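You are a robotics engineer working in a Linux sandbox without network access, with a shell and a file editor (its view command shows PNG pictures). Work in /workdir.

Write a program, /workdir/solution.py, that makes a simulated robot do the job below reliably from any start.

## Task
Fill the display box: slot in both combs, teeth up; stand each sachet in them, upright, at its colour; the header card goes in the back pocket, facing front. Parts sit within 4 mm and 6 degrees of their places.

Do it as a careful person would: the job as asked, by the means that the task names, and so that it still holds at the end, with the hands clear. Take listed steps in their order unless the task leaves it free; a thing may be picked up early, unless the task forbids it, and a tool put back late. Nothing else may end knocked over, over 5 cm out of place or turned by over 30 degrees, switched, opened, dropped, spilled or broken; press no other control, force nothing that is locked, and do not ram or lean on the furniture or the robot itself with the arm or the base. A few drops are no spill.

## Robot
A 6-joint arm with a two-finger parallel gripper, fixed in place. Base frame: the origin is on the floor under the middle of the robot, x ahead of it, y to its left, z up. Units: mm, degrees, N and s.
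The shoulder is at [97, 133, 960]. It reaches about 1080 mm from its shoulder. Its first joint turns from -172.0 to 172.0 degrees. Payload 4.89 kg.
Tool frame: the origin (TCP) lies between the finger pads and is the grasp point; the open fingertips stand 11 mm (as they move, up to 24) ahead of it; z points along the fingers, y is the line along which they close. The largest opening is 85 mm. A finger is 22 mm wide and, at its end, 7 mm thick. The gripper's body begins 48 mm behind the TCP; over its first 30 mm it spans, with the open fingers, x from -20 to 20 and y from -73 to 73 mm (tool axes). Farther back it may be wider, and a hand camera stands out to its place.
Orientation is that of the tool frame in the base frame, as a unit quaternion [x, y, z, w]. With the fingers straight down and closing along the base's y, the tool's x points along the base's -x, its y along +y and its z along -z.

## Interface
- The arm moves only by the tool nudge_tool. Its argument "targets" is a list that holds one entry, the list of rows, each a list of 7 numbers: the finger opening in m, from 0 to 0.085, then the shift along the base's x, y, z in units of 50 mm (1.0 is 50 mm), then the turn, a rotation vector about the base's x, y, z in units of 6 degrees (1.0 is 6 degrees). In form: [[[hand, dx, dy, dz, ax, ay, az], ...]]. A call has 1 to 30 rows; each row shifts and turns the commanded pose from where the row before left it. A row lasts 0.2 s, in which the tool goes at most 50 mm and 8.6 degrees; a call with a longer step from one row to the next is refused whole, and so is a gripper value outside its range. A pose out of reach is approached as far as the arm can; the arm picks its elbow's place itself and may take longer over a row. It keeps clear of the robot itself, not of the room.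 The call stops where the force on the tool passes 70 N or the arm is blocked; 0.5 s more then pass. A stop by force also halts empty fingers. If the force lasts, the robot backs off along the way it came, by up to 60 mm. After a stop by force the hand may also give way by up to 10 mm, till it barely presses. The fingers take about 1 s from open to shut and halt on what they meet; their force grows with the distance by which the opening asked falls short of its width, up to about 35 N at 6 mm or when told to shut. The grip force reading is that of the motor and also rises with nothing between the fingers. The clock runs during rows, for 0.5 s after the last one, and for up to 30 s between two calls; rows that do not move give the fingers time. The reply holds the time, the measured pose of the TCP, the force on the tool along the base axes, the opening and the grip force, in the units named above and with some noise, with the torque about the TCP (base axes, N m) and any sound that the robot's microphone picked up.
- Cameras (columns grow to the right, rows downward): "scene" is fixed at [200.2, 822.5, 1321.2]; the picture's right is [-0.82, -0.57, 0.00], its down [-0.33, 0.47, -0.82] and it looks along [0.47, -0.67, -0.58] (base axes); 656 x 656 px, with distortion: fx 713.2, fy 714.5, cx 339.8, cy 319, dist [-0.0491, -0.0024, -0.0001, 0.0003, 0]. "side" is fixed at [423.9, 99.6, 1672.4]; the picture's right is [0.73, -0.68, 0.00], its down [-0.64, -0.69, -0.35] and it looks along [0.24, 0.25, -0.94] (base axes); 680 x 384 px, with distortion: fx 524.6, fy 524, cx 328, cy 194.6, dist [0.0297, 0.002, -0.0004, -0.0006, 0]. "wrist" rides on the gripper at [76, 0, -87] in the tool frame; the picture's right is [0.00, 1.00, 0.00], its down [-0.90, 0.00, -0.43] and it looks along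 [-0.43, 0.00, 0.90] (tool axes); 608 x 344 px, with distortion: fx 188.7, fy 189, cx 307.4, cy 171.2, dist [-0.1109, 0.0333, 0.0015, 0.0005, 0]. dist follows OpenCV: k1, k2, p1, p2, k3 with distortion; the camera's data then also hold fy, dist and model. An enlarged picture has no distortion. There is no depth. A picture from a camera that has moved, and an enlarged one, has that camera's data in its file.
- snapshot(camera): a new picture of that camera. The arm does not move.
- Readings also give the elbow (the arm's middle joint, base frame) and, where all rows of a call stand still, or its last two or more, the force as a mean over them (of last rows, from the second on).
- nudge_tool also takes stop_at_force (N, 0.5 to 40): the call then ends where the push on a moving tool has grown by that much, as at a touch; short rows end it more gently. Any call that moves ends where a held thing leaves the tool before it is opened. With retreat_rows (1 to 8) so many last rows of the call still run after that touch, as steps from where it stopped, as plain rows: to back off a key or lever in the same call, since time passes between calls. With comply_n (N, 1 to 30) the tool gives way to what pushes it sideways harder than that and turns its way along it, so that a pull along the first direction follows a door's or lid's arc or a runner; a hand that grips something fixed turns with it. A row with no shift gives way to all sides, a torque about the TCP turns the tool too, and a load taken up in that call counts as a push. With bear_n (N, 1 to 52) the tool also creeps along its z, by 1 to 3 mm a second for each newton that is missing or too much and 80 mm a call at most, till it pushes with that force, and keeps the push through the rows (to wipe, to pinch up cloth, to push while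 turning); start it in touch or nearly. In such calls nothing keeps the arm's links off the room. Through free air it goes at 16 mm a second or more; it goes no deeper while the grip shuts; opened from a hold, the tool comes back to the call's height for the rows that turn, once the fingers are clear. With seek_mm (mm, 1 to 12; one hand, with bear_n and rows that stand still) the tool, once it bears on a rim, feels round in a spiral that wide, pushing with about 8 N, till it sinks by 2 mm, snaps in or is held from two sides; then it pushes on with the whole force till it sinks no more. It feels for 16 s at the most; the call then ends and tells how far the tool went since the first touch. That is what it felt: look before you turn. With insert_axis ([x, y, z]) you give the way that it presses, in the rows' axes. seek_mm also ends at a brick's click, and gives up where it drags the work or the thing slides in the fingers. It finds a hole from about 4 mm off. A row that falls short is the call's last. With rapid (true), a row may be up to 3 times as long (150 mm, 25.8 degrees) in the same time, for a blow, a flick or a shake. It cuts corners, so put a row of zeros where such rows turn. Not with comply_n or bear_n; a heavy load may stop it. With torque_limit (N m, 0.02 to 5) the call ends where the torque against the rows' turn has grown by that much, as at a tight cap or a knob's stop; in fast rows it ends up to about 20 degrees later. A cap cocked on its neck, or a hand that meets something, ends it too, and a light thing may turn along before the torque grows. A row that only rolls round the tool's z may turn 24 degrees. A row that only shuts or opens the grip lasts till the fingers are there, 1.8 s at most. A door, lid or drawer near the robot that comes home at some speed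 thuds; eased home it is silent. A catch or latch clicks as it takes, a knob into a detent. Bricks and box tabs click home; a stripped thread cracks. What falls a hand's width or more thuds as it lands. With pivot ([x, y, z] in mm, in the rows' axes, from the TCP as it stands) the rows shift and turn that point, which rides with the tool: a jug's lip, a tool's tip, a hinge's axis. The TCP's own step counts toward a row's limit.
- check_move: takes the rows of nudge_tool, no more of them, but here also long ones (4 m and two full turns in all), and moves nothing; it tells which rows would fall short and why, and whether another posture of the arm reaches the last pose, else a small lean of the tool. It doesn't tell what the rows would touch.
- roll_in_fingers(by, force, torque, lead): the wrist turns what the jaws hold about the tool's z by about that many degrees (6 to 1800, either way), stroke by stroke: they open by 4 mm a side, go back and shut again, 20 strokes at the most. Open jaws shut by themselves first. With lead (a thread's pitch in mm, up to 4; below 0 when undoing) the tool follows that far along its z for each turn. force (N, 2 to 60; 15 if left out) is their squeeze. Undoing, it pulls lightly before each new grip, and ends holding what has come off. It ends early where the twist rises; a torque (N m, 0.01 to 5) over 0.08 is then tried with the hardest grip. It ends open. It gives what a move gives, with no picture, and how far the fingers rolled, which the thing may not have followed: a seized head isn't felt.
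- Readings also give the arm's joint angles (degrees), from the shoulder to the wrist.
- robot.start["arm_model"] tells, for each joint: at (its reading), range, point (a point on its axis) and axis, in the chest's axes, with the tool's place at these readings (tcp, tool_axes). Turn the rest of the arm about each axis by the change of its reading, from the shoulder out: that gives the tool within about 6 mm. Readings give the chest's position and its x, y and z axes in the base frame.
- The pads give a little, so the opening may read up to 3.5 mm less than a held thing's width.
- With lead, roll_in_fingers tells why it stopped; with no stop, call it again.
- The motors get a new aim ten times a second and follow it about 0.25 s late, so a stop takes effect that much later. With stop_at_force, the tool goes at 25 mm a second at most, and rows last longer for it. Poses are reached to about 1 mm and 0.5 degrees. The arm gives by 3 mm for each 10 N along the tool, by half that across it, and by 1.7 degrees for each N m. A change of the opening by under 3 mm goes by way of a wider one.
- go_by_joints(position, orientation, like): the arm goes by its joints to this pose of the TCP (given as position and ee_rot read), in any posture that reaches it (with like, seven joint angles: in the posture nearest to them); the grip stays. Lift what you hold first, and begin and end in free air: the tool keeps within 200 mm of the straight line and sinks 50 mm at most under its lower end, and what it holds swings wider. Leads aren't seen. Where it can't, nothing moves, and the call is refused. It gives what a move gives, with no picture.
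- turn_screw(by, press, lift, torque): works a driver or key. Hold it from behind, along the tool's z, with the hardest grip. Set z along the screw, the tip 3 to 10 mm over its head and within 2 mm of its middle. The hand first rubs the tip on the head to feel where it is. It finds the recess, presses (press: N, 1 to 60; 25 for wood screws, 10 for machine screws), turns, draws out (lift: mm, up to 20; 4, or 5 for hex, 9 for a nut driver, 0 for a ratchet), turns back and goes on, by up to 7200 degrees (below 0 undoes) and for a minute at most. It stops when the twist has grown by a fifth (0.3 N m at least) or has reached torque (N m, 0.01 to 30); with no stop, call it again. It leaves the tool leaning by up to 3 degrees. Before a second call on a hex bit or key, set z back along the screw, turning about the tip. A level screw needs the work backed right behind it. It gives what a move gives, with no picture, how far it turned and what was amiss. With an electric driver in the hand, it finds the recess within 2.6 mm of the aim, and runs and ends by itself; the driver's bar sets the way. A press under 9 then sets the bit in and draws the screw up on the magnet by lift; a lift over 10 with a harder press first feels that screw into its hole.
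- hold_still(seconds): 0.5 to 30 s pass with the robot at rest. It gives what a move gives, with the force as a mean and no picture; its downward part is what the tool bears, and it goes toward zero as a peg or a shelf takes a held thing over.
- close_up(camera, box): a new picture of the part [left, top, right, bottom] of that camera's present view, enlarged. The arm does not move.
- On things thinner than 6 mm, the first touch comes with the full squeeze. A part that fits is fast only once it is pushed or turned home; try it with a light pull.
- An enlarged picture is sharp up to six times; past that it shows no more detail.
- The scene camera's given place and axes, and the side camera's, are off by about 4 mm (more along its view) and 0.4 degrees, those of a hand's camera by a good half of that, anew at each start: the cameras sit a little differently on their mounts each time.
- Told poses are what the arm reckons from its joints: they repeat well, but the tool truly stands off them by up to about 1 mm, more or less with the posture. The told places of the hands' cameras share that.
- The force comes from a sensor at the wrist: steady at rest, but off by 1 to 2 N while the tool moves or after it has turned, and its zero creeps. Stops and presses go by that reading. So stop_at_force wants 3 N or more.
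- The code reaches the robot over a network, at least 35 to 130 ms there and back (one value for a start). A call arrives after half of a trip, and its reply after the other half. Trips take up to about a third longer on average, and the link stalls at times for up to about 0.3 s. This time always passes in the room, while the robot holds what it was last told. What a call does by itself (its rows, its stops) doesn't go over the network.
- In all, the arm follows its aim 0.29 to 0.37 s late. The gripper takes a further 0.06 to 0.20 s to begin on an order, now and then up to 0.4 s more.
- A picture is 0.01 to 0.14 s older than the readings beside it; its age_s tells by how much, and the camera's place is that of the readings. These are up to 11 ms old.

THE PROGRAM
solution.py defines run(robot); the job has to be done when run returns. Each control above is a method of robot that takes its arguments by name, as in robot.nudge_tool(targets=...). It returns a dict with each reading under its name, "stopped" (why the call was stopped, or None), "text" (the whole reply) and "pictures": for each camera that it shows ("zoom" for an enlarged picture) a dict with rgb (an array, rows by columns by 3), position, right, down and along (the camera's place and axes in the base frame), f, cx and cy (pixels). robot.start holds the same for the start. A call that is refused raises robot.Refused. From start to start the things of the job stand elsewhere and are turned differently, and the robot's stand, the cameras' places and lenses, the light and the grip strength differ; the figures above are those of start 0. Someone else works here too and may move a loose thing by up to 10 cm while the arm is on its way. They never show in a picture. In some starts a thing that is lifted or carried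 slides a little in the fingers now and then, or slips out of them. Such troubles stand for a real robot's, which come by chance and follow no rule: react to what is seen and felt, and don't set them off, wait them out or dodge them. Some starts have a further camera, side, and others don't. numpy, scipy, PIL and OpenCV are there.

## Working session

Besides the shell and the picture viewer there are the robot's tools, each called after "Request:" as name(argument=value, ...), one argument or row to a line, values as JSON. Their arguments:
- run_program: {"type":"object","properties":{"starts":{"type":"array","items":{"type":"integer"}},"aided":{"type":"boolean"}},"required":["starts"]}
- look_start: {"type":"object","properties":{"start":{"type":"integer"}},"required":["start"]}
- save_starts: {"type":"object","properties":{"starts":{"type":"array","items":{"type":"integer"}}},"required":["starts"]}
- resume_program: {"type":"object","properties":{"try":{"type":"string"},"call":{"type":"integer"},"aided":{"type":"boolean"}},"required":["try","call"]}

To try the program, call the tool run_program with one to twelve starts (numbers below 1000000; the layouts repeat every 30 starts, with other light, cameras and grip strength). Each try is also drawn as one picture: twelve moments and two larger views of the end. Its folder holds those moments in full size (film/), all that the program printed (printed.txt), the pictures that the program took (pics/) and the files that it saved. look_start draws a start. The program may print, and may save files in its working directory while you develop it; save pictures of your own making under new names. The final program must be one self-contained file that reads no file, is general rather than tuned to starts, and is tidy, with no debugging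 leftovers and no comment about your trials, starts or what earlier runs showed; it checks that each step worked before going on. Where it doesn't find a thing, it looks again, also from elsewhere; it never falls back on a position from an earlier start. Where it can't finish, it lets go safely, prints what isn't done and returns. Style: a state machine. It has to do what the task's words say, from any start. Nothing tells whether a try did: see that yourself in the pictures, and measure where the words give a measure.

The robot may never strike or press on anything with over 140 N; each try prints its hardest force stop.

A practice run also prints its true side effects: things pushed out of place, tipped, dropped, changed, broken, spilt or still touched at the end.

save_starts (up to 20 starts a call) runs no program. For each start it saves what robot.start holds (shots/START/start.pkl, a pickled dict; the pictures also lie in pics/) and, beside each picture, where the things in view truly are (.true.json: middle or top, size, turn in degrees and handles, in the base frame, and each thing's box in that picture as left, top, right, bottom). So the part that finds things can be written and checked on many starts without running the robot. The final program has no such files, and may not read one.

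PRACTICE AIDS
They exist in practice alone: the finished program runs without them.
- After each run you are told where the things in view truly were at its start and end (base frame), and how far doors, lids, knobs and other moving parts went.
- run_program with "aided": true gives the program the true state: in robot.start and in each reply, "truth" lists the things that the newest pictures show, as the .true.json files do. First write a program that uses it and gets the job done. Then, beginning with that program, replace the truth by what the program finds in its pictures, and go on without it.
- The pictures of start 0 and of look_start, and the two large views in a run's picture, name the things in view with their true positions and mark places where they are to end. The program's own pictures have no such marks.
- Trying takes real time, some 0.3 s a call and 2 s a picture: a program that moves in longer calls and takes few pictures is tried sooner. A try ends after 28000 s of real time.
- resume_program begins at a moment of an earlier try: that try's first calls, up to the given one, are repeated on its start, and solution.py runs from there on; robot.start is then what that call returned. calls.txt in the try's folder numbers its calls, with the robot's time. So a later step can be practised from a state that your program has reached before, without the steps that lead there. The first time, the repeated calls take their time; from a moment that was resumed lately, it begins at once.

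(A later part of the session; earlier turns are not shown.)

```bash
cd /workdir/dev; cat p1_geometry.py p2_shapes.py p6_arm.py
```

```text
"""Fill the display box with its two combs, the sachets and the header card.

Things are found by colour, then measured by fitting their known shapes to the edges in the
hand camera's pictures. Lengths are in mm and angles in degrees; poses are 4 x 4 matrices.
"""
import itertools
from collections import Counter
from dataclasses import dataclass
from functools import cached_property

import cv2
import numpy as np
from scipy.ndimage import gaussian_filter, gaussian_filter1d, map_coordinates, maximum_filter1d
from scipy.optimize import least_squares
from scipy.spatial.transform import Rotation

# ---------------------------------------------------------------- poses

X, Y, Z = np.eye(3)


def pose(x=0.0, y=0.0, z=0.0, rx=0.0, ry=0.0, rz=0.0):
    """A shift and a turn given as a rotation vector."""
    matrix = np.eye(4)
    matrix[:3, :3] = cv2.Rodrigues(np.radians([rx, ry, rz]))[0]
    matrix[:3, 3] = x, y, z
    return matrix


def twist(matrix):
    """The six numbers from which pose() makes this matrix."""
    return np.r_[matrix[:3, 3], Rotation.from_matrix(matrix[:3, :3]).as_rotvec(degrees=True)]


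def inverse(matrix):
    return np.linalg.inv(matrix)


def transform(matrix, points):
    return np.asarray(points, float) @ matrix[:3, :3].T + matrix[:3, 3]


def shifted(matrix, shift):
    """The pose moved by a vector of the base frame."""
    return pose(*shift) @ matrix


def turned(matrix, pivot, turn):
    """The pose turned about a point by a rotation vector, both of the base frame."""
    return pose(*pivot, *turn) @ pose(*-pivot) @ matrix


def heading(matrix):
    return np.degrees(np.arctan2(matrix[1, 0], matrix[0, 0]))


def wrapped(angle, period=360.0):
    return (angle + period / 2) % period - period / 2


def norm(vector):
    return float(np.linalg.norm(vector))


def grid(xs, ys, zs):
    return np.stack(np.meshgrid(xs, ys, zs, indexing="ij"), axis=-1).reshape(-1, 3).astype(float)


# ---------------------------------------------------------------- shapes of the things
# Each shape has its origin in the middle of its foot, x along its long side and z up.
# The box's y points to its back; the card's print faces -y.

BOX_HALF_X, BOX_HALF_Y, WALL, RIM, BACK_RIM, FLOOR = 107.0, 67.0, 3.0, 45.0, 57.0, 4.0
INNER_Y = (-64.0, 56.0)
MIDDLE_Y = sum(INNER_Y) / 2
GUIDES_Y = (MIDDLE_Y + 30.0, MIDDLE_Y - 30.0)
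POCKET_Y = 61.5
STRIPE, STRIPE_HALF_Y = 63.5, 56.8
PITCH, SLOT, SPINE, SLOTS = 21.4, 6.4, 12.0, 9
COMB_SIZE = (207.0, 4.0, 42.0)
SACHET_SIZE = (115.0, 5.0, 80.0)
CARD_SIZE = (150.0, 3.0, 135.0)
LABEL_HALF, LABEL_FOOT = 43.0, 24.0
RACK_FLOOR, RACK_TOP = 4.0, 28.0
COLOURS = ("green", "yellow", "red")


class Shape:
    """A hull to keep clear of, blocks that hide, and points on the edges that show in a picture."""

    def __init__(self, size, play=0.0):
        self.size = np.array(size, float)
        self.play = play            # how far it may lean out of its believed place
        self.hull = np.array([[self.size * (-0.5, -0.5, 0), self.size * (0.5, 0.5, 1)]])
        self.blocks = np.zeros((0, 2, 3))
        self.points, self.tangents, self.lighter = (np.zeros((0, 3)) for _ in range(3))

    def add_block(self, xs, ys, zs):
        block = np.sort(np.array([xs, ys, zs], float), axis=1).T
        self.blocks = np.concatenate([self.blocks, block[None]])

    def add_edge(self, start, end, lighter=(0, 0, 0), spacing=5.0):
        """lighter points along the face on the edge's lighter side, where that is known."""
        start, end = np.array(start, float), np.array(end, float)
        count = max(1, round(norm(end - start) / spacing))
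        steps = (np.arange(count)[:, None] + 0.5) / count
        self.points = np.r_[self.points, start + steps * (end - start)]
        self.tangents = np.r_[self.tangents, np.tile((end - start) / norm(end - start), (count, 1))]
        self.lighter = np.r_[self.lighter, np.tile(lighter, (count, 1))]

    def add_top(self, xs, ys, z, spacing=5.0):
        """The outline of a light face that looks up."""
        (x0, x1), (y0, y1) = sorted(xs), sorted(ys)
        self.add_edge((x0, y0, z), (x1, y0, z), Y, spacing)
        self.add_edge((x0, y1, z), (x1, y1, z), -Y, spacing)
        self.add_edge((x0, y0, z), (x0, y1, z), X, spacing)
        self.add_edge((x1, y0, z), (x1, y1, z), -X, spacing)

    def skin(self, spacing=10.0):
        """Points on the faces of the blocks."""
        clouds = []
        for low, high in self.blocks:
            points = grid(*(np.linspace(a, b, int((b - a) / spacing) + 2) for a, b in zip(low, high)))
            clouds.append(points[np.any((points == low) | (points == high), axis=1)])
        return np.concatenate(clouds)


def box_shape():
    shape = Shape((2 * BOX_HALF_X, 2 * BOX_HALF_Y, BACK_RIM))
    outer, inner, back = BOX_HALF_X, BOX_HALF_X - WALL, BOX_HALF_Y - WALL
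    shape.add_block((-outer, outer), (-BOX_HALF_Y, INNER_Y[0]), (0, RIM))
    shape.add_block((-outer, outer), (INNER_Y[1], INNER_Y[1] + WALL), (0, RIM))
    shape.add_block((-outer, outer), (back, BOX_HALF_Y), (0, BACK_RIM))
    shape.hull = np.array([[(-outer, -BOX_HALF_Y, 0), (outer, back, RIM)], shape.blocks[-1]])
    shape.add_top((-outer, outer), (back, BOX_HALF_Y), BACK_RIM)
    shape.add_edge((-outer, -BOX_HALF_Y, RIM), (outer, -BOX_HALF_Y, RIM), Y)
    for side in (-1, 1):
        shape.add_block((side * inner, side * outer), (-BOX_HALF_Y, back), (0, RIM))
        shape.add_edge((side * outer, -BOX_HALF_Y, RIM), (side * outer, back, RIM), -side * X, 2.5)
        gaps = [INNER_Y[0], GUIDES_Y[1] - 9, GUIDES_Y[1] + 9, GUIDES_Y[0] - 9, GUIDES_Y[0] + 9, INNER_Y[1]]
        for y0, y1 in zip(gaps[::2], gaps[1::2]):
            shape.add_edge((side * inner, y0, RIM), (side * inner, y1, RIM), side * X, 2.5)
        for guide, way in itertools.product(GUIDES_Y, (-1, 1)):
            rib_x, rib_y = (side * (inner - 8), side * inner), guide + way * 8.5
            shape.add_block(rib_x, (guide + way * 4.0, rib_y), (0, RIM))
            shape.add_edge((rib_x[0], rib_y, RIM), (rib_x[1], rib_y, RIM), -way * Y, 2.5)
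        for x in (side * 0.5 * STRIPE, side * 1.5 * STRIPE):
            shape.add_edge((x, MIDDLE_Y - STRIPE_HALF_Y, FLOOR), (x, MIDDLE_Y + STRIPE_HALF_Y, FLOOR))
        y = MIDDLE_Y + side * STRIPE_HALF_Y
        shape.add_edge((-1.5 * STRIPE, y, FLOOR), (1.5 * STRIPE, y, FLOOR))
    return shape


def comb_shape():
    shape = Shape(COMB_SIZE)
    half_x, half_y, top = shape.size / (2, 2, 1)
    bevel_x, shoulder = 3.0, top - 5.0
    shape.add_block((-half_x, half_x), (-half_y, half_y), (0, SPINE))
    for middle in (np.arange(SLOTS + 1) - SLOTS / 2) * PITCH:
        x0, x1 = np.clip(middle + np.array([-1, 1]) * (PITCH - SLOT) / 2, -half_x, half_x)
        shape.add_block((x0, x1), (-half_y, half_y), (0, shoulder))
        shape.add_block((x0 + bevel_x, x1 - bevel_x), (-half_y, half_y), (0, top))
        shape.add_top((x0 + bevel_x, x1 - bevel_x), (-half_y, half_y), top, 2.5)
        for x, way in ((x0, 1), (x1, -1)):
            shape.add_edge((x, -half_y, shoulder), (x, half_y, shoulder), (way * bevel_x, 0, 5.0), 2.0)
            for y in (-half_y, half_y):
                shape.add_edge((x, y, SPINE), (x, y, shoulder), spacing=12.0)
    for middle in (np.arange(SLOTS) - (SLOTS - 1) / 2) * PITCH:
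        shape.add_top((middle - SLOT / 2, middle + SLOT / 2), (-half_y, half_y), SPINE, 4.0)
    return shape


def sachet_shape(hidden):
    """hidden is how much of it a rack covers."""
    shape = Shape(SACHET_SIZE, play=2.5)
    half_x, _, top = shape.size / (2, 2, 1)
    shape.add_block((1 - half_x, half_x - 1), (-0.2, 0.2), (1, top - 1))
    shape.add_block((-38, 38), (-2, 2), (10, top - 10))
    for half, z in ((half_x, 0.0), (LABEL_HALF, LABEL_FOOT), (half_x, top)):
        if z >= hidden:
            shape.add_edge((-half, 0, z), (half, 0, z), spacing=4.0)
    for side in (-1, 1):
        shape.add_edge((side * half_x, 0, hidden), (side * half_x, 0, top), spacing=4.0)
        for y in (-1.0, 1.0):
            shape.add_edge((side * LABEL_HALF, y, max(hidden, LABEL_FOOT)), (side * LABEL_HALF, y, top), spacing=4.0)
    return shape


def card_shape():
    shape = Shape(CARD_SIZE)
    half_x, half_y, top = shape.size / (2, 2, 1)
    shape.add_block((-half_x, half_x), (-half_y, half_y), (0, top))
    for y in (-half_y, half_y):
        shape.add_edge((-half_x, y, top), (half_x, y, top), spacing=4.0)
        for x in (-half_x, half_x):
            shape.add_edge((x, y, RACK_TOP), (x, y, top), spacing=4.0)
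    return shape


def hand_shape(opening):
    """The gripper in the tool frame: its body, then each finger from the tip back."""
    shape = Shape((40, 146, 100))
    half, rise = opening / 2, 13.0 * (opening / 85.0) ** 2.5
    shape.add_block((-20, 20), (-73, 73), (-100, -48))
    for side in (-1, 1):
        shape.add_block((-11, 11), (side * half, side * (half + 7.5)), (-14 - rise, 24 - rise))
        shape.add_block((-11, 11), (side * half, side * (half + 14)), (-14 - rise, 18 - rise))
        shape.add_block((-18, 18), (side * 0.8 * half, side * (half + 30)), (-35 - rise, -13 - rise))
        shape.add_block((-20, 20), (side * 0.4 * half, side * (0.6 * half + 46)), (-55 - rise, -30 - rise))
    return shape


def wrist_shape():
    """What stands behind the fingers: knuckles, body, camera and the arm's last link."""
    shape = Shape((150, 146, 290))
    shape.add_block((-14, 14), (-33, 33), (-24, -17))
    shape.add_block((-14, 14), (-52, 52), (-40, -26))
    shape.add_block((-20, 20), (-73, 73), (-78, -42))
    shape.add_block((-45, 45), (-45, 45), (-290, -78))
    shape.add_block((-57, 100), (-20, 20), (-115, -75))
    return shape


BOX, COMB, CARD = box_shape(), comb_shape(), card_shape()
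SACHET, LOOSE_SACHET = sachet_shape(RACK_TOP), sachet_shape(0.0)


class Body:
    """A thing and where it is believed to be. It rides along with its holder, if it has one."""

    def __init__(self, name, shape, local, colour=None, holder=None):
        self.name, self.shape, self.colour = name, shape, colour
        self.holder, self.local = holder, local

    @property
    def pose(self):
        return self.local if self.holder is None else self.holder.pose @ self.local

    @pose.setter
    def pose(self, matrix):
        self.local = matrix if self.holder is None else inverse(self.holder.pose) @ matrix

    def attach(self, holder):
        matrix, self.holder = self.pose, holder
        self.pose = matrix

    def corners(self):
        half_x, half_y, height = self.shape.size / (2, 2, 1)
        return transform(self.pose, grid((-half_x, half_x), (-half_y, half_y), (0, height)))

    def distance(self, points):
        """From the nearest of the points to the thing's hull."""
        local = transform(inverse(self.pose), points)
        return min(np.linalg.norm(local - np.clip(local, low, high), axis=1).min() for low, high in self.shape.hull)


# ---------------------------------------------------------------- the arm

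SHOULDER, WRIST_LENGTH, WRIST_OFFSET, WRIST_LINK = np.array([60.0, 0.0, 960.0]), 242.0, 133.0, 100.0
MAX_STRETCH, MAX_ROLL = 806.0, 165.0
FINGERTIP, WIDE_GAP = 24.0, 15.0
DOWN = pose(ry=180)
WRIST_SKIN = wrist_shape().skin(12.0)


class Mishap(Exception):
    """A step did not go as planned."""


def pointing(yaw, pitch=0.0):
    """Fingers down, the camera looking along yaw; pitch swings the fingers that way too."""
    return pose(rz=yaw) @ pose(ry=-pitch) @ DOWN


def bearing(point):
    return np.degrees(np.arctan2(point[1] - SHOULDER[1], point[0] - SHOULDER[0]))


def posture(tool):
    """How far upper arm and forearm stretch for this pose, and the first and last joint's angles."""
    wrist = tool[:3, 3] - WRIST_LENGTH * tool[:3, 2] - SHOULDER
    first = np.arctan2(wrist[1], wrist[0]) - np.arcsin(min(1.0, WRIST_OFFSET / norm(wrist[:2])))
    side = np.array([-np.sin(first), np.cos(first), 0.0])
    link = np.cross(tool[:3, 2], side)
    link /= norm(link)
    last = np.arctan2(link @ tool[:3, 1], -link @ tool[:3, 0])
    return norm(wrist - WRIST_OFFSET * side - WRIST_LINK * link), np.degrees(first), np.degrees(last)


def tilt_and_yaw(tool):
    """The tool's tilt from fingers down, as a rotation vector, and its yaw as the last joint counts it."""
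    axis = np.cross(-Z, tool[:3, 2])
    tilt = np.degrees(np.arccos(np.clip(-tool[2, 2], -1, 1))) * axis / max(norm(axis), 1e-9)
    _, first, last = posture(tool)
    return np.r_[tilt[:2], first - last + wrapped(heading(pose(0, 0, 0, *-tilt) @ tool @ DOWN) - first + last)]


def between(start, end, step):
    """Poses on the way from start to end, at most step mm and 7 degrees apart."""
    first, last = (np.r_[tool[:3, 3], tilt_and_yaw(tool)] for tool in (start, end))
    count = int(max(norm((last - first)[:3]) / step, norm((last - first)[3:]) / 7.0)) + 1
    return [pose(*values[:5]) @ pointing(values[5]) for values in np.linspace(first, last, count + 1)[1:]]


def leaned(tool, pivot, limit, axis=None):
    """The pose, leaned towards the robot about a level axis just enough to be reached, or None."""
    across = pose(rz=bearing(pivot))[:3, 1]
    axis = -across if axis is None else -np.sign(axis @ across) * axis
    for angle in np.arange(0, limit + 0.01, 0.5):
        candidate = turned(tool, pivot, angle * axis)
        stretch, _, last = posture(candidate)
        if stretch <= MAX_STRETCH:
            return candidate if abs(last) <= MAX_ROLL else None
    return None


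class Arm:
    """Moves the tool to poses of the base frame, and takes pictures with the hand camera."""

    def __init__(self, robot):
        self.robot, self.reading = robot, robot.start
        self.lens = robot.start["pictures"]["wrist"]
        self.camera = inverse(self.pose) @ View(self.lens).told
        self.mount = np.zeros(6)
        self.opening = 85.0
        self.aim = self.pose        # the commanded pose, which the measured one scatters round

    @property
    def pose(self):
        matrix = pose(*self.reading["position"])
        matrix[:3, :3] = Rotation.from_quat(self.reading["ee_rot"]).as_matrix()
        return matrix

    @property
    def width(self):
        return self.reading["gripper_width"]

    def move(self, *targets, step=40.0, touch=None, rest=0):
        """Go through the poses. With touch (N), stop at a contact and return whether there was one."""
        poses = [self.aim]
        for target in targets:
            poses += between(poses[-1], target, step)
        poses += poses[-1:] * rest
        rows = [[self.opening / 1000, *(b[:3, 3] - a[:3, 3]) / 50, *twist(b @ inverse(a))[3:] / 6]
                for a, b in zip(poses, poses[1:])]
        options = {"stop_at_force": touch} if touch else {}
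        for first in range(0, len(rows), 30):
            self.reading = self.robot.nudge_tool(targets=[np.array(rows[first:first + 30]).tolist()], **options)
            self.aim, stopped = self.pose, self.reading["stopped"]
            if touch and stopped and "as much as was asked" in stopped:
                return True
            if stopped:
                raise Mishap(stopped)
        miss = twist(inverse(poses[-1]) @ self.pose)
        if norm(miss[:3]) > 6.0:
            raise Mishap("the arm fell short of its aim")
        if norm(miss[:3]) < 2.0:
            self.aim = poses[-1] @ pose(*0.25 * miss)
        return False

    def set_fingers(self, opening):
        self.opening = opening
        self.move(rest=3)

    def look(self, points, border=15.0):
        """An enlarged picture that just holds the points."""
        height, width = self.lens["rgb"].shape[:2]
        local = transform(inverse(self.pose @ self.camera), points)
        rays = np.c_[np.clip(local[:, :2] / np.maximum(local[:, 2:], 10.0), -1.7, 1.7), np.ones(len(local))]
        pixels = cv2.projectPoints(rays, np.zeros(3), np.zeros(3), lens_matrix(self.lens),
                                   np.array(self.lens["dist"], float))[0][:, 0]
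        low, high = np.clip([pixels.min(axis=0) - border, pixels.max(axis=0) + border], 0, (width, height))
        half = np.clip(np.max((high - low) / (width, height)), 0.3, 1.0) * np.array([width, height]) / 2
        middle = np.clip((low + high) / 2, half, (width, height) - half)
        reply = self.robot.close_up(camera="wrist", box=np.round(np.r_[middle - half, middle + half]).astype(int).tolist())
        return View(reply["pictures"]["zoom"], self.mount, Body("hand", hand_shape(self.width), self.pose))


def clearance(tools, points, bodies):
    """The least gap between the bodies and some points of the tool frame, over several poses."""
    cloud = np.concatenate([transform(tool, points) for tool in tools])
    cloud = cloud[cloud[:, 2] < max((body.corners()[:, 2].max() for body in bodies), default=0) + 30]
    return min((body.distance(cloud) for body in bodies if len(cloud)), default=30.0)


def route(start, goal, points, bodies):
    """Waypoints from start to goal that lift the points of the tool frame clear over the bodies.

    They cross at the least height that leaves a wide gap, else as high as the arm can.
    """
    least = min(WIDE_GAP, 0.8 * clearance([start, goal], points, bodies))
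    reach, found = max(MAX_STRETCH, posture(start)[0]) + 5, None
    for height in max(start[2, 3], goal[2, 3]) + np.arange(0, 260, 15):
        over = [shifted(tool, (height - tool[2, 3]) * Z) for tool in (start, goal)]
        over = [tool if height - end[2, 3] < 1 else leaned(tool, tool[:3, 3] - 100 * Z, 30)
                for tool, end in zip(over, (start, goal))]
        if over[0] is None or over[1] is None:
            continue
        way = [start, *over, goal]
        up, across, down = (between(a, b, 10.0) for a, b in zip(way, way[1:]))
        tools = up + across + down
        if max(posture(tool)[0] for tool in tools) < reach and clearance(tools, points, bodies) >= least:
            found = [b for a, b in zip(way, way[1:]) if not np.allclose(a, b)]
            if clearance(across, points, bodies) >= WIDE_GAP:
                break
    if found is None:
        raise Mishap("there is no free way for the hand")
    return found
```

```bash
cd /workdir/dev; cat p7_plan.py p5_fallen.py monitor.py x_drop.py build.py
```

```text
# ---------------------------------------------------------------- how each part is handled

@dataclass(frozen=True)
class Kind:
    """How to handle a kind of part. Heights are those of its foot over the foot of the box."""
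    width: float                # between the shut fingers
    opening: float              # of the fingers as they come down round it
    release: float              # and as they leave it
    holds: tuple                # where along it the fingers may take it
    depth: float                # of the grasp point under its top
    max_pitch: float            # of the hand, within the part's plane
    side_step: float            # of the camera, to see its face
    lifted: float               # clear of its rack and its neighbours
    high: float                 # clear of all that is in the box before it
    hover: float                # just over the mouth of its slot
    mouth: float
    seat: float
    search: tuple               # the step aside after it has caught on the mouth
    tilt: float = 0.0           # within its plane, if it goes in by one corner
    sway: float = 0.0           # of that corner, to either side of its place
    max_lean: float = 0.0       # out of its plane, which its rack and its slot leave room for


KINDS = {
    COMB: Kind(width=4.0, opening=22.0, release=10.0, holds=tuple(PITCH * np.arange(-3, 4)), depth=-1.0,
               max_pitch=55, side_step=0.0, lifted=68.0, high=80.0, hover=60.0, mouth=RIM, seat=FLOOR,
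               search=(0.0, 1.2), tilt=4.0, sway=2.0),
    SACHET: Kind(width=5.0, opening=22.0, release=8.5, holds=(-15.0, 0.0, 15.0), depth=2.0,
                 max_pitch=35, side_step=45.0, lifted=104.0, high=118.0, hover=62.0, mouth=FLOOR + COMB_SIZE[2],
                 seat=FLOOR + SPINE, search=(2.0, 0.0)),
    CARD: Kind(width=3.0, opening=50.0, release=9.0, holds=(-55.0, -28.0, 0.0, 28.0, 55.0), depth=10.0,
               max_pitch=50, side_step=60.0, lifted=62.0, high=130.0, hover=90.0, mouth=RIM, seat=FLOOR,
               search=(0.0, 0.9), tilt=7.0, sway=3.5, max_lean=5.5),
}
POCKET_PLAY, AIR_LEAN, THROUGH, CORNER_DEPTH = 1.6, 12.0, 10.0, 7.0
PINCH_OPENINGS, BACK_OFF, MAX_TILT = (22.0, 15.0, 10.0), 45.0, 58.0


@dataclass(eq=False)
class Place:
    """Where a part belongs, in the box's frame."""
    name: str
    shape: Shape
    local: np.ndarray
    colour: str = None

    def suits(self, part):
        return part.shape is self.shape and part.colour == self.colour

    def occupant(self, box):
        """A part that stands exactly in this place."""
        return Body(self.name, self.shape, self.local, self.colour, holder=box)


def places_in(box):
    places = [Place(f"{name} comb", COMB, pose(0, y, FLOOR)) for name, y in zip(("back", "front"), GUIDES_Y)]
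    for slot in range(SLOTS):
        colour = box.colour[slot * len(box.colour) // SLOTS]
        local = pose((slot - (SLOTS - 1) / 2) * PITCH, MIDDLE_Y, KINDS[SACHET].seat, rz=90)
        places.append(Place(f"{colour} sachet in slot {slot + 1}", SACHET, local, colour))
    return places + [Place("header card", CARD, pose(0, POCKET_Y, FLOOR))]


def misplacement(part, target):
    """The distance of the part's middle from its place, and the angle between them."""
    middle = pose(z=part.shape.size[2] / 2)
    error = twist(inverse(target @ middle) @ part.pose @ middle)
    return norm(error[:3]), norm(error[3:])


def upright(part):
    """The part's pose once the fingers have righted it in its slot."""
    foot = transform(part.pose, (0, 0, 12)) - 12 * Z
    return pose(*foot, rz=heading(part.pose))


def near_side(part):
    """The sign of the part's y that points to the robot."""
    return np.sign(part.pose[:3, 1] @ (SHOULDER - part.pose[:3, 3]))


def near_end(target):
    """The sign of the pose's x that points to the robot."""
    return np.sign(target[:3, 0] @ (SHOULDER - target[:3, 3]))


def holding(foot, height, grip, max_lean):
    """The tool pose that holds a part with its foot at a height over the pose foot, or None."""
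    raised = shifted(foot, height * Z)
    return leaned(raised @ grip, raised[:3, 3], max_lean, raised[:3, 0])


def lean_of(matrix):
    """How far a part leans out of the upright plane."""
    return abs(np.degrees(np.arcsin(matrix[2, 1])))


def picking(foot, grip, kind):
    """The tool poses over the part, at the grasp and with the part lifted, or None."""
    grasp = holding(foot, 0, grip, kind.max_lean)
    if grasp is None:
        return None
    over = shifted(grasp, (kind.depth + FINGERTIP + 16) * Z)
    tools = [leaned(over, over[:3, 3], 6), grasp, holding(foot, kind.lifted - RACK_FLOOR, grip, 2 * kind.max_lean)]
    return None if any(tool is None for tool in tools) else tools


def placing(target, grip, shape):
    """The tool poses with the part high over its place, hovering, through the mouth, and at its deepest.

    A comb or the card fits its slot closely from end to end. So it goes in by one corner, short of the
    slot's end, and slides to that end before the other corner comes down: three more poses after hovering.
    """
    def held(height, max_lean, motion=np.eye(4)):
        return holding(target, height - kind.seat, motion @ grip, max_lean)

    kind, end = KINDS[shape], near_end(target)
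    way, sway = [held(kind.hover, 0)], pose(end * kind.sway)
    if kind.tilt:
        corner = end * shape.size[0] / 2
        tilt = pose(corner, ry=end * kind.tilt) @ pose(-corner)
        way = [held(kind.hover, AIR_LEAN, inverse(sway) @ tilt)]
        way += [held(kind.mouth - CORNER_DEPTH, AIR_LEAN, motion) for motion in (inverse(sway) @ tilt, sway @ tilt, sway)]
    tools = [held(kind.high, AIR_LEAN), *way, held(kind.mouth - THROUGH, kind.max_lean, sway)]
    if any(tool is None for tool in tools):
        return None
    slope = np.tan(np.radians(lean_of(tools[-1] @ inverse(grip))))
    depth = min(kind.mouth - kind.seat, POCKET_PLAY / max(slope, 1e-3))
    return tools + [shifted(tools[-1], (THROUGH - depth) * Z)]


def choose_grip(part, target, bodies):
    """The tool's pose in the part's frame, and the turn of the target, that suit both ends best."""
    kind, foot = KINDS[part.shape], upright(part)
    pitches = np.arange(-kind.max_pitch, kind.max_pitch + 1, 5)
    turns = (0,) if part.shape is CARD else (0, 180)
    options = []
    for hold, pitch, side in itertools.product(kind.holds, pitches, (0, 180)):
        grip = pose(hold, 0, part.shape.size[2] - kind.depth) @ pointing(side, pitch)
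        pick = picking(foot, grip, kind)
        for turn in turns if pick else ():
            place = placing(target @ pose(rz=turn), grip, part.shape)
            if place:
                leans = sum(lean_of(tool @ inverse(grip)) for tool in (pick[1], place[-1]))
                strain = max(posture(tool)[0] for tool in pick + place) - (MAX_STRETCH - 15)
                rolls = [posture(tool)[2] for tool in (pick[1], place[-1])]
                swing = abs(rolls[0] - rolls[1]) + abs(rolls[0]) / 4
                cost = max(-pitch, 1.5 * pitch) / 10 + abs(hold) / 25 + 2 * leans + max(strain, 0) / 8 + swing / 60
                options.append((cost, grip, turn, pick + place))
    others = [body for body in bodies if body is not part]
    for _, grip, turn, tools in sorted(options, key=lambda option: option[0]):
        if clearance(tools, WRIST_SKIN, others) > 3.0:
            return grip, turn
    return None


def pinches():
    """Grips on a sachet's faces, near its upper edge, that have the pads on it and the palm off it, with their costs."""
    half_x, _, top = SACHET.size / (2, 2, 1)
    spots = [(x, top) for x in np.linspace(-45, 45, 7)] + [*itertools.product((-half_x, half_x), (45, 57, 69))]
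    pads, palm = grid((-10, 0, 10), 0, (16, 22)), grid((-10, 0, 10), 0, (-18, -30))
    for (x, z), pitch, side, shallow in itertools.product(spots, np.arange(-60, 61, 15), (0, 180), (0, 1)):
        grip = pose(x, 0, z) @ pointing(side, pitch) @ pose(z=2 - 12 * shallow)
        on = [np.all(np.abs(transform(inverse(TO_MIDDLE) @ grip, points)) <= SACHET.size / 2, axis=1).mean()
              for points in (pads, palm)]
        if on[0] > 0.8 and on[1] == 0:
            yield grip, abs(pitch) / 30 + abs(x) / 40 + 2 * shallow


def choose_pinch(sachet, slot, bodies):
    """The grip, the opening and the pose in the slot with which a fallen sachet is best stood there, or None."""
    others, options = [body for body in bodies if body is not sachet], []
    rack_top = slot[2, 3] - RACK_FLOOR + RACK_TOP
    hands = {opening: np.r_[WRIST_SKIN, hand_shape(opening).skin(7.0), hand_shape(3.0).skin(7.0)] for opening in PINCH_OPENINGS}
    for (grip, cost), turn in itertools.product(pinches(), (0, 180)):
        grasp, foot = sachet.pose @ grip, slot @ pose(rz=turn)
        tools = [foot @ grip, grasp, grasp @ pose(z=-BACK_OFF / 2), grasp @ pose(z=-BACK_OFF)]
        raised = [shifted(tool, 2 * BACK_OFF * Z) for tool in tools[:2]]
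        tilt = np.degrees(np.arccos(-grasp[2, 2]))
        if tilt > MAX_TILT or any(leaned(tool, tool[:3, 3], 0) is None for tool in tools + raised):
            continue
        for opening, points in hands.items():
            gap = min(clearance(tools, points, others), *(transform(tool, points)[:, 2].min() - rack_top for tool in tools))
            if gap > 0:
                options.append((cost + tilt / 15 + 40 / opening - min(gap, 5.0), grip, opening, foot))
    return min(options, key=lambda option: option[0])[1:] if options else None
# ---------------------------------------------------------------- finding a sachet that has fallen
# The views vote, cell by cell of the space, for colour that no known thing explains. A plate
# of the label's size is fitted to the votes, and then the whole sachet to its edges.

CELL, FALL_HEIGHT = 5.0, 160.0
TO_MIDDLE, TO_LABEL = pose(z=SACHET_SIZE[2] / 2), pose(z=(SACHET_SIZE[2] + LABEL_FOOT) / 2)
ON_LABEL = grid(np.linspace(-37, 37, 6), 0, np.linspace(-22, 22, 4))
OFF_LABEL = np.r_[grid((-50, 50), 0, np.linspace(-22, 22, 4)), grid(np.linspace(-37, 37, 5), 0, (-35, 35))]


def explained(view, colour, bodies):
    """One where the view shows that colour on a known thing."""
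    mask = np.zeros(view.rgb.shape[:2], np.float32)
    for body in bodies:
        if body.shape is BOX:
            xs = (body.colour.index(colour) - 1) * STRIPE + np.arange(-34, 35, 2)
            points = np.r_[grid(xs, np.arange(*INNER_Y, 2), FLOOR), grid(xs, -BOX_HALF_Y, np.arange(0, RIM, 2))]
        elif colour == (body.colour or "green") and body.shape is not COMB:
            points = body.shape.skin(3.0)
        else:
            continue
        points = transform(body.pose, points)
        columns, rows = view.project(points[view.shows(points, bodies, body)]).astype(int).T
        mask[rows, columns] = 1.0
    return cv2.dilate(mask, np.ones((7, 7)))


def votes_for(colour, points, views, bodies):
    """From 1 where all views show unexplained colour to -1 where none shows the colour; hidden points count as 0."""
    votes = np.zeros(len(points))
    for view in views:
        shade = cv2.morphologyEx(view.colours[colour], cv2.MORPH_CLOSE, np.ones((11, 11)))
        evidence = shade * (2 - 0.85 * explained(view, colour, bodies)) - 1
        seen = view.shows(points, bodies)
        columns, rows = np.round(view.project(points[seen])).astype(int).T
        votes[seen] += evidence[rows, columns] / len(views)
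    return votes


def label_poses(votes, cells, count):
    """Poses of the label that the votes favour: unlike ones among random trials, each bettered by trials round it."""
    def ranked(middles, turns):
        on, off = (map_coordinates(votes, np.moveaxis(middles[:, None] + offsets - cells[0], -1, 0) / CELL, order=1, cval=-1.0)
                   for offsets in (np.einsum("nij,pj->npi", turns.as_matrix(), points) for points in (ON_LABEL, OFF_LABEL)))
        ranks = np.argsort(0.6 * off.mean(axis=1) - on.mean(axis=1))
        return middles[ranks], turns[ranks]

    random = np.random.default_rng(0)
    likely = np.maximum(gaussian_filter(np.maximum(votes, 0) ** 2, 1.5), 1e-6).ravel() ** 2
    middles, turns = ranked(cells[random.choice(len(cells), 60000, p=likely / likely.sum())],
                            Rotation.from_quat(random.normal(size=(60000, 4))))
    for _ in range(count):
        tried = middles[:1], turns[:1]
        for spread in (7.0, 5.0, 4.0, 3.0, 2.0, 1.0):
            parents = np.arange(1500) % min(len(tried[0]), 15)
            scatter = random.normal(0, spread, (2, len(parents), 3))
            tried = ranked(tried[0][parents] + scatter[0] / 2, Rotation.from_rotvec(scatter[1], degrees=True) * tried[1][parents])
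        yield pose(*tried[0][0], *tried[1][0].as_rotvec(degrees=True))
        unlike = (np.linalg.norm(middles - middles[0], axis=1) > 25) | (np.abs(turns.apply(Y) @ turns[0].apply(Y)) < 0.9)
        middles, turns = middles[unlike], turns[unlike]


def find_fallen(colour, views, centre, radius, bodies):
    """The likeliest pose of a sachet of that colour within radius of the centre on the table, and how well it fits."""
    steps, heights = np.arange(-radius, radius, CELL), np.arange(0, FALL_HEIGHT, CELL)
    cells = grid(steps, steps, heights) + centre
    votes = votes_for(colour, cells, views, bodies).reshape(len(steps), len(steps), len(heights))
    searches, fitted = [(6, 5, 6, 0, 5, 0), (0, 6, 3, 8, 0, 5), (3, 2, 3, 3, 3, 2)], {}
    for label in label_poses(votes, cells, 6):
        for turn in (0, 180):
            sachet = Body(f"{colour} sachet", LOOSE_SACHET, label @ pose(ry=turn) @ inverse(TO_LABEL), colour)
            fitted[sachet] = fit_edges(sachet, views, bodies, searches, (8, 8, 8, 8, 8, 8))
            fitted[sachet] *= ramp(colour_match(sachet, views, bodies), 0.0, 0.7) * min(1.0, 1.1 + 0.3 * sachet.pose[2, 2])
        if max(fitted.values()) > SURE_FIT:
            break
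    sachet = max(fitted, key=fitted.get)
    return sachet.pose, fitted[sachet]


# ================================================================ development monitor
import pickle as _pk, time as _time, traceback as _tb
_LOG = open("log.txt", "w"); _SHOTS = []; _TRUTH = [None]; _STATE = ["start"]
np.set_printoptions(precision=1, suppress=True, linewidth=200)
def _log(*a): print(*a, file=_LOG, flush=True)
_print = print
def print(*a, **k):
    if "file" in k: _print(*a, **k)
    else: _log("PRINT", *a)
_NAMES = {"comb": "card comb", "green sachet": "mint sachet", "yellow sachet": "chamomile sachet", "red sachet": "hibiscus sachet"}
def _true(body):
    c = transform(body.pose, body.shape.size * (0, 0, .5))
    T = [t for t in (_TRUTH[0] or []) if t["name"] == _NAMES.get(body.name.split(" in ")[0].replace("back ", "").replace("front ", ""), body.name) and "yaw" in t]
    if not T: return ""
    t = min(T, key=lambda t: norm(t["centre"] - c))
    return "err %s yaw %.1f tilt %s/%.1f" % ((c - t["centre"]) @ pose(rz=heading(body.pose))[:3, :3], wrapped(heading(body.pose) - t["yaw"], 180 if body.shape in (COMB, SACHET) else 360), t["tilt"], lean_of(body.pose))
class _Robot:
    def __init__(s, r): s.r = r; s.start = r.start; s.Refused = r.Refused; s.n = 0; s.last = r.start; _TRUTH[0] = r.start.get("truth"); s.seen = {}
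    def __getattr__(s, name):
        def call(**k):
            out = getattr(s.r, name)(**k); s.n += 1
            if out.get("truth"): _TRUTH[0] = out["truth"]
            if name == "nudge_tool":
                s.last = out; rows = np.array(k["targets"][0])
                extra = [l for l in out["text"].split("\n") if l.split(":")[0] not in ("time_s", "position", "ee_rot", "contact_force", "torque", "gripper_width", "finger_force", "joint angles", "elbow", "chest position", "chest axes", "joints allow a turn about the tool's z of", "mean force")]
                _log("    #%d t%.0f n%d d%s -> %s F%s T%s w%.1f q7 %.0f %s" % (s.n, out["time_s"], len(rows), rows[:, 1:4].sum(0) * 50, out["position"], out["contact_force"], out["torque"], out["gripper_width"], out["joint angles"][-1], " | ".join(e[:110] for e in extra)))
            if out.get("pictures"):
                for cam, pic in out["pictures"].items():
                    pic = dict(pic); pic["jpg"] = cv2.imencode(".jpg", pic.pop("rgb"), [cv2.IMWRITE_JPEG_QUALITY, 96, cv2.IMWRITE_JPEG_SAMPLING_FACTOR, cv2.IMWRITE_JPEG_SAMPLING_FACTOR_444])[1]
                    _SHOTS.append(dict(tag=_STATE[0], cam=k.get("camera"), pic=pic, p=s.last["position"], q=s.last["ee_rot"], w=s.last["gripper_width"], t=s.last["time_s"], truth=out.get("truth"), call=s.n, mount=_JOB[0].arm.mount.copy(),
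                                       bodies=[(b.name.split(" in ")[0].replace("back ", "").replace("front ", ""), b.colour, b.pose.copy(), "arm" if b.holder is _JOB[0].arm else "box" if b.holder else None) for b in _JOB[0].bodies]))
                    _log("    #%d shot %d f %.0f" % (s.n, len(_SHOTS) - 1, pic["f"]))
            return out
        return call
_JOB = [None]
_fit = fit_edges
def fit_edges(body, views, others, searches, spread):
    p0 = body.pose.copy(); a = _fit(body, views, others, searches, spread)
    _log("  fit %s v%d agree %.2f colour %.2f moved %s %s" % (body.name.split(" in ")[0].replace("back ", "").replace("front ", ""), len(views), a, colour_match(body, views, others), twist(inverse(p0) @ body.pose), _true(body)))
    return a
_choose = choose_grip
def choose_grip(*a):
    r = _choose(*a); _log("  grip", r and (r[0][:3, 3], Rotation.from_matrix((r[0] @ DOWN)[:3, :3]).as_euler("ZYX", degrees=True), r[1])); return r
_ff = find_fallen
def find_fallen(colour, views, centre, radius, bodies):
    t = _time.process_time(); r = _ff(colour, views, centre, radius, bodies); b = Body(colour + " sachet", SACHET, r[0], colour)
    if b: _log("PRINT found %.2f" % r[1], transform(b.pose, (0, 0, 40)), "yaw %.0f tilt %.0f lean %.0f z %s" % (heading(b.pose) % 180, np.degrees(np.arccos(b.pose[2, 2])), lean_of(b.pose), np.round([b.corners()[:, 2].min(), b.corners()[:, 2].max()])), _true(b), "cpu %.0f" % (_time.process_time() - t))
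    else: _log("PRINT found nothing")
    _SHOTS[-1]["seek"] = (colour, centre, b.pose)
    return r
_cp = choose_pinch
def choose_pinch(*a):
    t = _time.process_time(); r = _cp(*a); _log("  pinch", r and (r[0][:3, 3], Rotation.from_matrix((r[0] @ DOWN)[:3, :3]).as_euler("ZYX", degrees=True), r[1]), "cpu %.0f" % (_time.process_time() - t)); return r
def _wrap(name):
    f = getattr(Job, name)
    def g(self):
        _STATE[0] = name + (" " + self.part.name if self.part else "")
        _log("STATE", _STATE[0], "|", self.place and self.place.name, "cpu %.0f" % _time.process_time())
        r = f(self)
        if name == "calibrate_camera": _log("  mount", np.round(self.arm.mount, 2).tolist())
        return r
    g.__name__ = name; setattr(Job, name, g)
for _n in "STATES".split(): _wrap(_n)
_move = Arm.move
def _mv(self, *targets, **k):
    r = _move(self, *targets, **k)
    if targets and not r: _log("      miss", twist(inverse(targets[-1]) @ self.pose)[:3], np.round(twist(inverse(targets[-1]) @ self.pose)[3:], 2).tolist())
    return r
Arm.move = _mv
def _judge(job):
    if not _TRUTH[0] or not job.box: return
    T = {}
    for cam in ("scene", "wrist"):
        for t in job.robot.snapshot(camera=cam)["truth"]: T[t["name"], tuple(np.round(t["centre"]))] = t
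    b = [t for t in T.values() if t["name"] == "display box"][0]
    B = pose(*b["centre"][:2], 720, rz=b["yaw"]); worst = [0, 0]; bad = []
    for p in job.places:
        name = _NAMES.get(p.name.split(" in ")[0].replace("back ", "").replace("front ", ""), p.name)
        c = transform(B @ p.local, p.shape.size * (0, 0, .5)); ts = [t for t in T.values() if t["name"] == name]
        if not ts: bad.append(p.name + " unseen"); continue
        t = min(ts, key=lambda t: norm(t["centre"] - c)); e = (t["centre"] - c) @ (B @ p.local)[:3, :3]
        yaw = wrapped(t.get("yaw", 0) - heading(B @ p.local), 360 if p.shape is CARD else 180)
        _log("  final", p.name, e, "tilt", t["tilt"], "yaw %.1f" % yaw)
        worst = np.maximum(worst, [norm(e), np.hypot(t["tilt"], yaw)])
        if norm(e) > 4 or np.hypot(t["tilt"], yaw) > 6: bad.append("%s %s %s/%.0f" % (p.name, e, t["tilt"], yaw))
    _log("TRUE", "BAD" if bad else "ok", worst, bad)
def run(robot):
    _JOB[0] = Job(_Robot(robot))
    try: _JOB[0].run(); _judge(_JOB[0])
    except Exception: _log(_tb.format_exc()); _print(_tb.format_exc()[-600:])
    finally: _pk.dump(dict(shots=_SHOTS), open("shots.pkl", "wb"))

# ---- experiment: let sachets fall on their way
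DROP_AT = (0, 2, 4, 6, 8)
_dropped, _carries, _armed = set(), [0], [None]
_carry0 = Job.carry
def _carry(self):
    if self.part.shape is SACHET and self.place not in _dropped:
        _dropped.add(self.place); _carries[0] += 1
        if _carries[0] - 1 in DROP_AT:
            _armed[0] = np.random.default_rng(int(abs(self.box.pose[0, 3]) * 1000) + _carries[0]).uniform(0.0, 0.85)
    return _carry0(self)
_carry.__name__ = "carry"; Job.carry = _carry
_get0 = _Robot.__getattr__
def _get(s, name):
    call = _get0(s, name)
    def wrapped_call(**k):
        if name == "nudge_tool" and _armed[0] is not None:
            rows = np.array(k["targets"][0]); at = int(_armed[0] * len(rows)); _armed[0] = None
            rows[at:, 0] = 0.010; _log("PRINT dropped at row", at, "of", len(rows))
            call(targets=[rows[:at + 3].tolist()])
            out = dict(call(targets=[[[0.0] + [0.0] * 6] * 3])); out["stopped"] = "the held thing left the tool"
            seen = {}
            for cam in ("scene", "wrist"):
                for t in s.r.snapshot(camera=cam)["truth"]:
                    if t["name"].endswith(" sachet") and (t.get("tilt", 9) > 6 or min(abs(t["centre"][2] - 764), abs(t["centre"][2] - 776)) > 1): seen[tuple(t["centre"])] = t
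            for t in seen.values(): _log("FALLEN", {k: v for k, v in t.items() if k != "box"})
            return out
        return call(**k)
    return wrapped_call
_Robot.__getattr__ = _get
import glob,sys,re,os
os.chdir(os.path.dirname(os.path.abspath(__file__)))
src=''.join(open(f).read().rstrip('\n')+'\n\n\n' for f in sorted(glob.glob('p[0-9]_*.py'))).rstrip('\n')+'\n'
if 'final' not in sys.argv:
    states=re.findall(r'    def (\w+)\(self\):',src[src.index('    # -- states'):])
    states=[s for s in states if re.search(r'self\.%s\b(?!\()'%s,src)]
    src+=open('monitor.py').read().replace('STATES',' '.join(states))
    for extra in sys.argv[1:]: src+=open(extra).read()
open('../solution.py','w').write(src); compile(src,'solution.py','exec'); print(len(src.split('\n')),'lines')
```

```bash
cd /workdir/runs; for d in $(ls | grep -E '^0(1[0-9]|2[0-9])_'); do if [ -f $d/log.txt ]; then if ! grep -q "dropped at row" $d/log.txt; then n=$(grep -c "left the tool; the comm" $d/log.txt); m=$(grep -c "not between the fingers" $d/log.txt); s=$(grep -c "slid in the" $d/log.txt); if [ "$n$m$s" != "000" ]; then echo "$d left=$n empty=$m slid=$s :: $(grep -E 'PRINT' $d/log.txt | cut -c7-70 | tr '\n' '|' | cut -c1-260)"; fi; fi; fi; done; ls | grep -E '^0(1[0-9]|2[0-9])_' | cut -c1-3 | uniq -c | tr '\n' ' '
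```

```text
011_start16 left=2 empty=1 slid=0 :: the header card caught on the way in|the header card caught on the way in|the header card caught on the way in|insert: the box is not where it was|the header card caught on the way in|the header card caught on the way in|the header card caught on the way in|gr
012_start11 left=0 empty=1 slid=0 :: approach: no grip on the green sachet reaches its place|approach: no grip on the green sachet reaches its place|grasp: the red sachet is not between the fingers|Not done: green sachet in slot 3|
012_start8 left=2 empty=0 slid=0 :: grasp: stopped in row 3: the held thing left the tool; the comma|Not done: green sachet in slot 3, red sachet in slot 7|
013_start10 left=2 empty=1 slid=0 :: the comb caught on the way in|lift: the green sachet is not between the fingers|recover: stopped in row 3: the held thing left the tool; the com|Not done: green sachet in slot 2|
014_start4 left=2 empty=0 slid=0 :: lift: stopped in row 3: the held thing left the tool; the comman|The display box is filled.|
014_start43 left=2 empty=0 slid=0 :: the comb caught on the way in|carry: stopped in row 3: the held thing left the tool; the comma|The display box is filled.|
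015_start1 left=0 empty=1 slid=0 :: lift: the yellow sachet is not between the fingers|The display box is filled.|
015_start73 left=0 empty=0 slid=1 :: the comb slid in the fingers|The display box is filled.|
016_start46 left=0 empty=2 slid=0 :: lift: the green sachet is not between the fingers|lift: the green sachet is not between the fingers|
017_start66 left=0 empty=1 slid=0 :: lift: the red sachet is not between the fingers|The display box is filled.|
017_start68 left=0 empty=1 slid=0 :: lift: the green sachet is not between the fingers|approach: no grip on the green sachet reaches its place|approach: no grip on the green sachet reaches its place|approach: no grip on the green sachet reaches its place|approach: no grip on the green sachet reac
017_start75 left=0 empty=2 slid=0 :: lift: the comb is not between the fingers|approach: the yellow sachet is not where it was|lift: the red sachet is not between the fingers|The display box is filled.|
018_start66 left=2 empty=0 slid=0 :: carry: stopped in row 11: the held thing left the tool; the comm|approach: no grip on the green sachet reaches its place|approach: no grip on the green sachet reaches its place|approach: no grip on the green sachet reaches its place|Not done: green sachet in s
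018_start75 left=0 empty=1 slid=0 :: lift: the yellow sachet is not between the fingers|the red sachet caught on the way in|the red sachet caught on the way in|The display box is filled.|
018_start84 left=0 empty=1 slid=0 :: insert: the comb is not between the fingers|The display box is filled.|
020_start101 left=0 empty=0 slid=1 :: the green sachet slid in the fingers|approach: the yellow sachet is not where it was|approach: the yellow sachet is not where it was|approach: the yellow sachet is not where it was|approach: the yellow sachet is not where it was|approach: the yellow sachet is 
025_start101 left=0 empty=0 slid=1 :: injected 14|the header card slid in the fingers|the header card caught on the way in|the header card caught on the way in|the header card caught on the way in|The display box is filled.|
025_start108 left=0 empty=0 slid=1 :: injected 20|the header card slid in the fingers|insert: the place of the header card is out of reach|carry: the place of the header card is out of reach|carry: the place of the header card is out of reach|carry: the place of the header card is out of reach|car
025_start131 left=0 empty=0 slid=1 :: injected 23|the header card caught on the way in|the header card caught on the way in|the header card slid in the fingers|The display box is filled.|
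028_start140 left=0 empty=0 slid=1 :: the green sachet slid in the fingers|The display box is filled.|
028_start143 left=0 empty=0 slid=1 :: the red sachet slid in the fingers|The display box is filled.|
028_start145 left=2 empty=0 slid=1 :: the yellow sachet slid in the fingers|put_back: stopped in row 3: the held thing left the tool; the co|found 0.97 [484.9 580.6 751.5] yaw 35 tilt 89 lean 88 z [747. 75|the fingers have no way to the fallen yellow sachet|Not done: yellow sachet in slot 6|
028_start151 left=0 empty=1 slid=0 :: lift: the red sachet is not between the fingers|The display box is filled.|
      4 010       4 011      12 012      12 013      12 014      12 015       2 016      12 017      12 018      10 019       2 020       1 021       1 022       1 023       8 024       8 025       8 026      10 027      12 028 
```

```bash
cd /workdir/dev; cat t30.py; python3 t30.py 028_start145 42 43 44 45
```

```text
from devlib import *
S=load(sys.argv[1]); ims=[]
for i in map(int,sys.argv[2:]):
    s=S[i]; v=view_of(s,s['mount']); ims.append(draw(v,believed(s),sc=1.0,text='%d %s'%(i,s['tag']),gamma=1.0))
save(ims,2)
```

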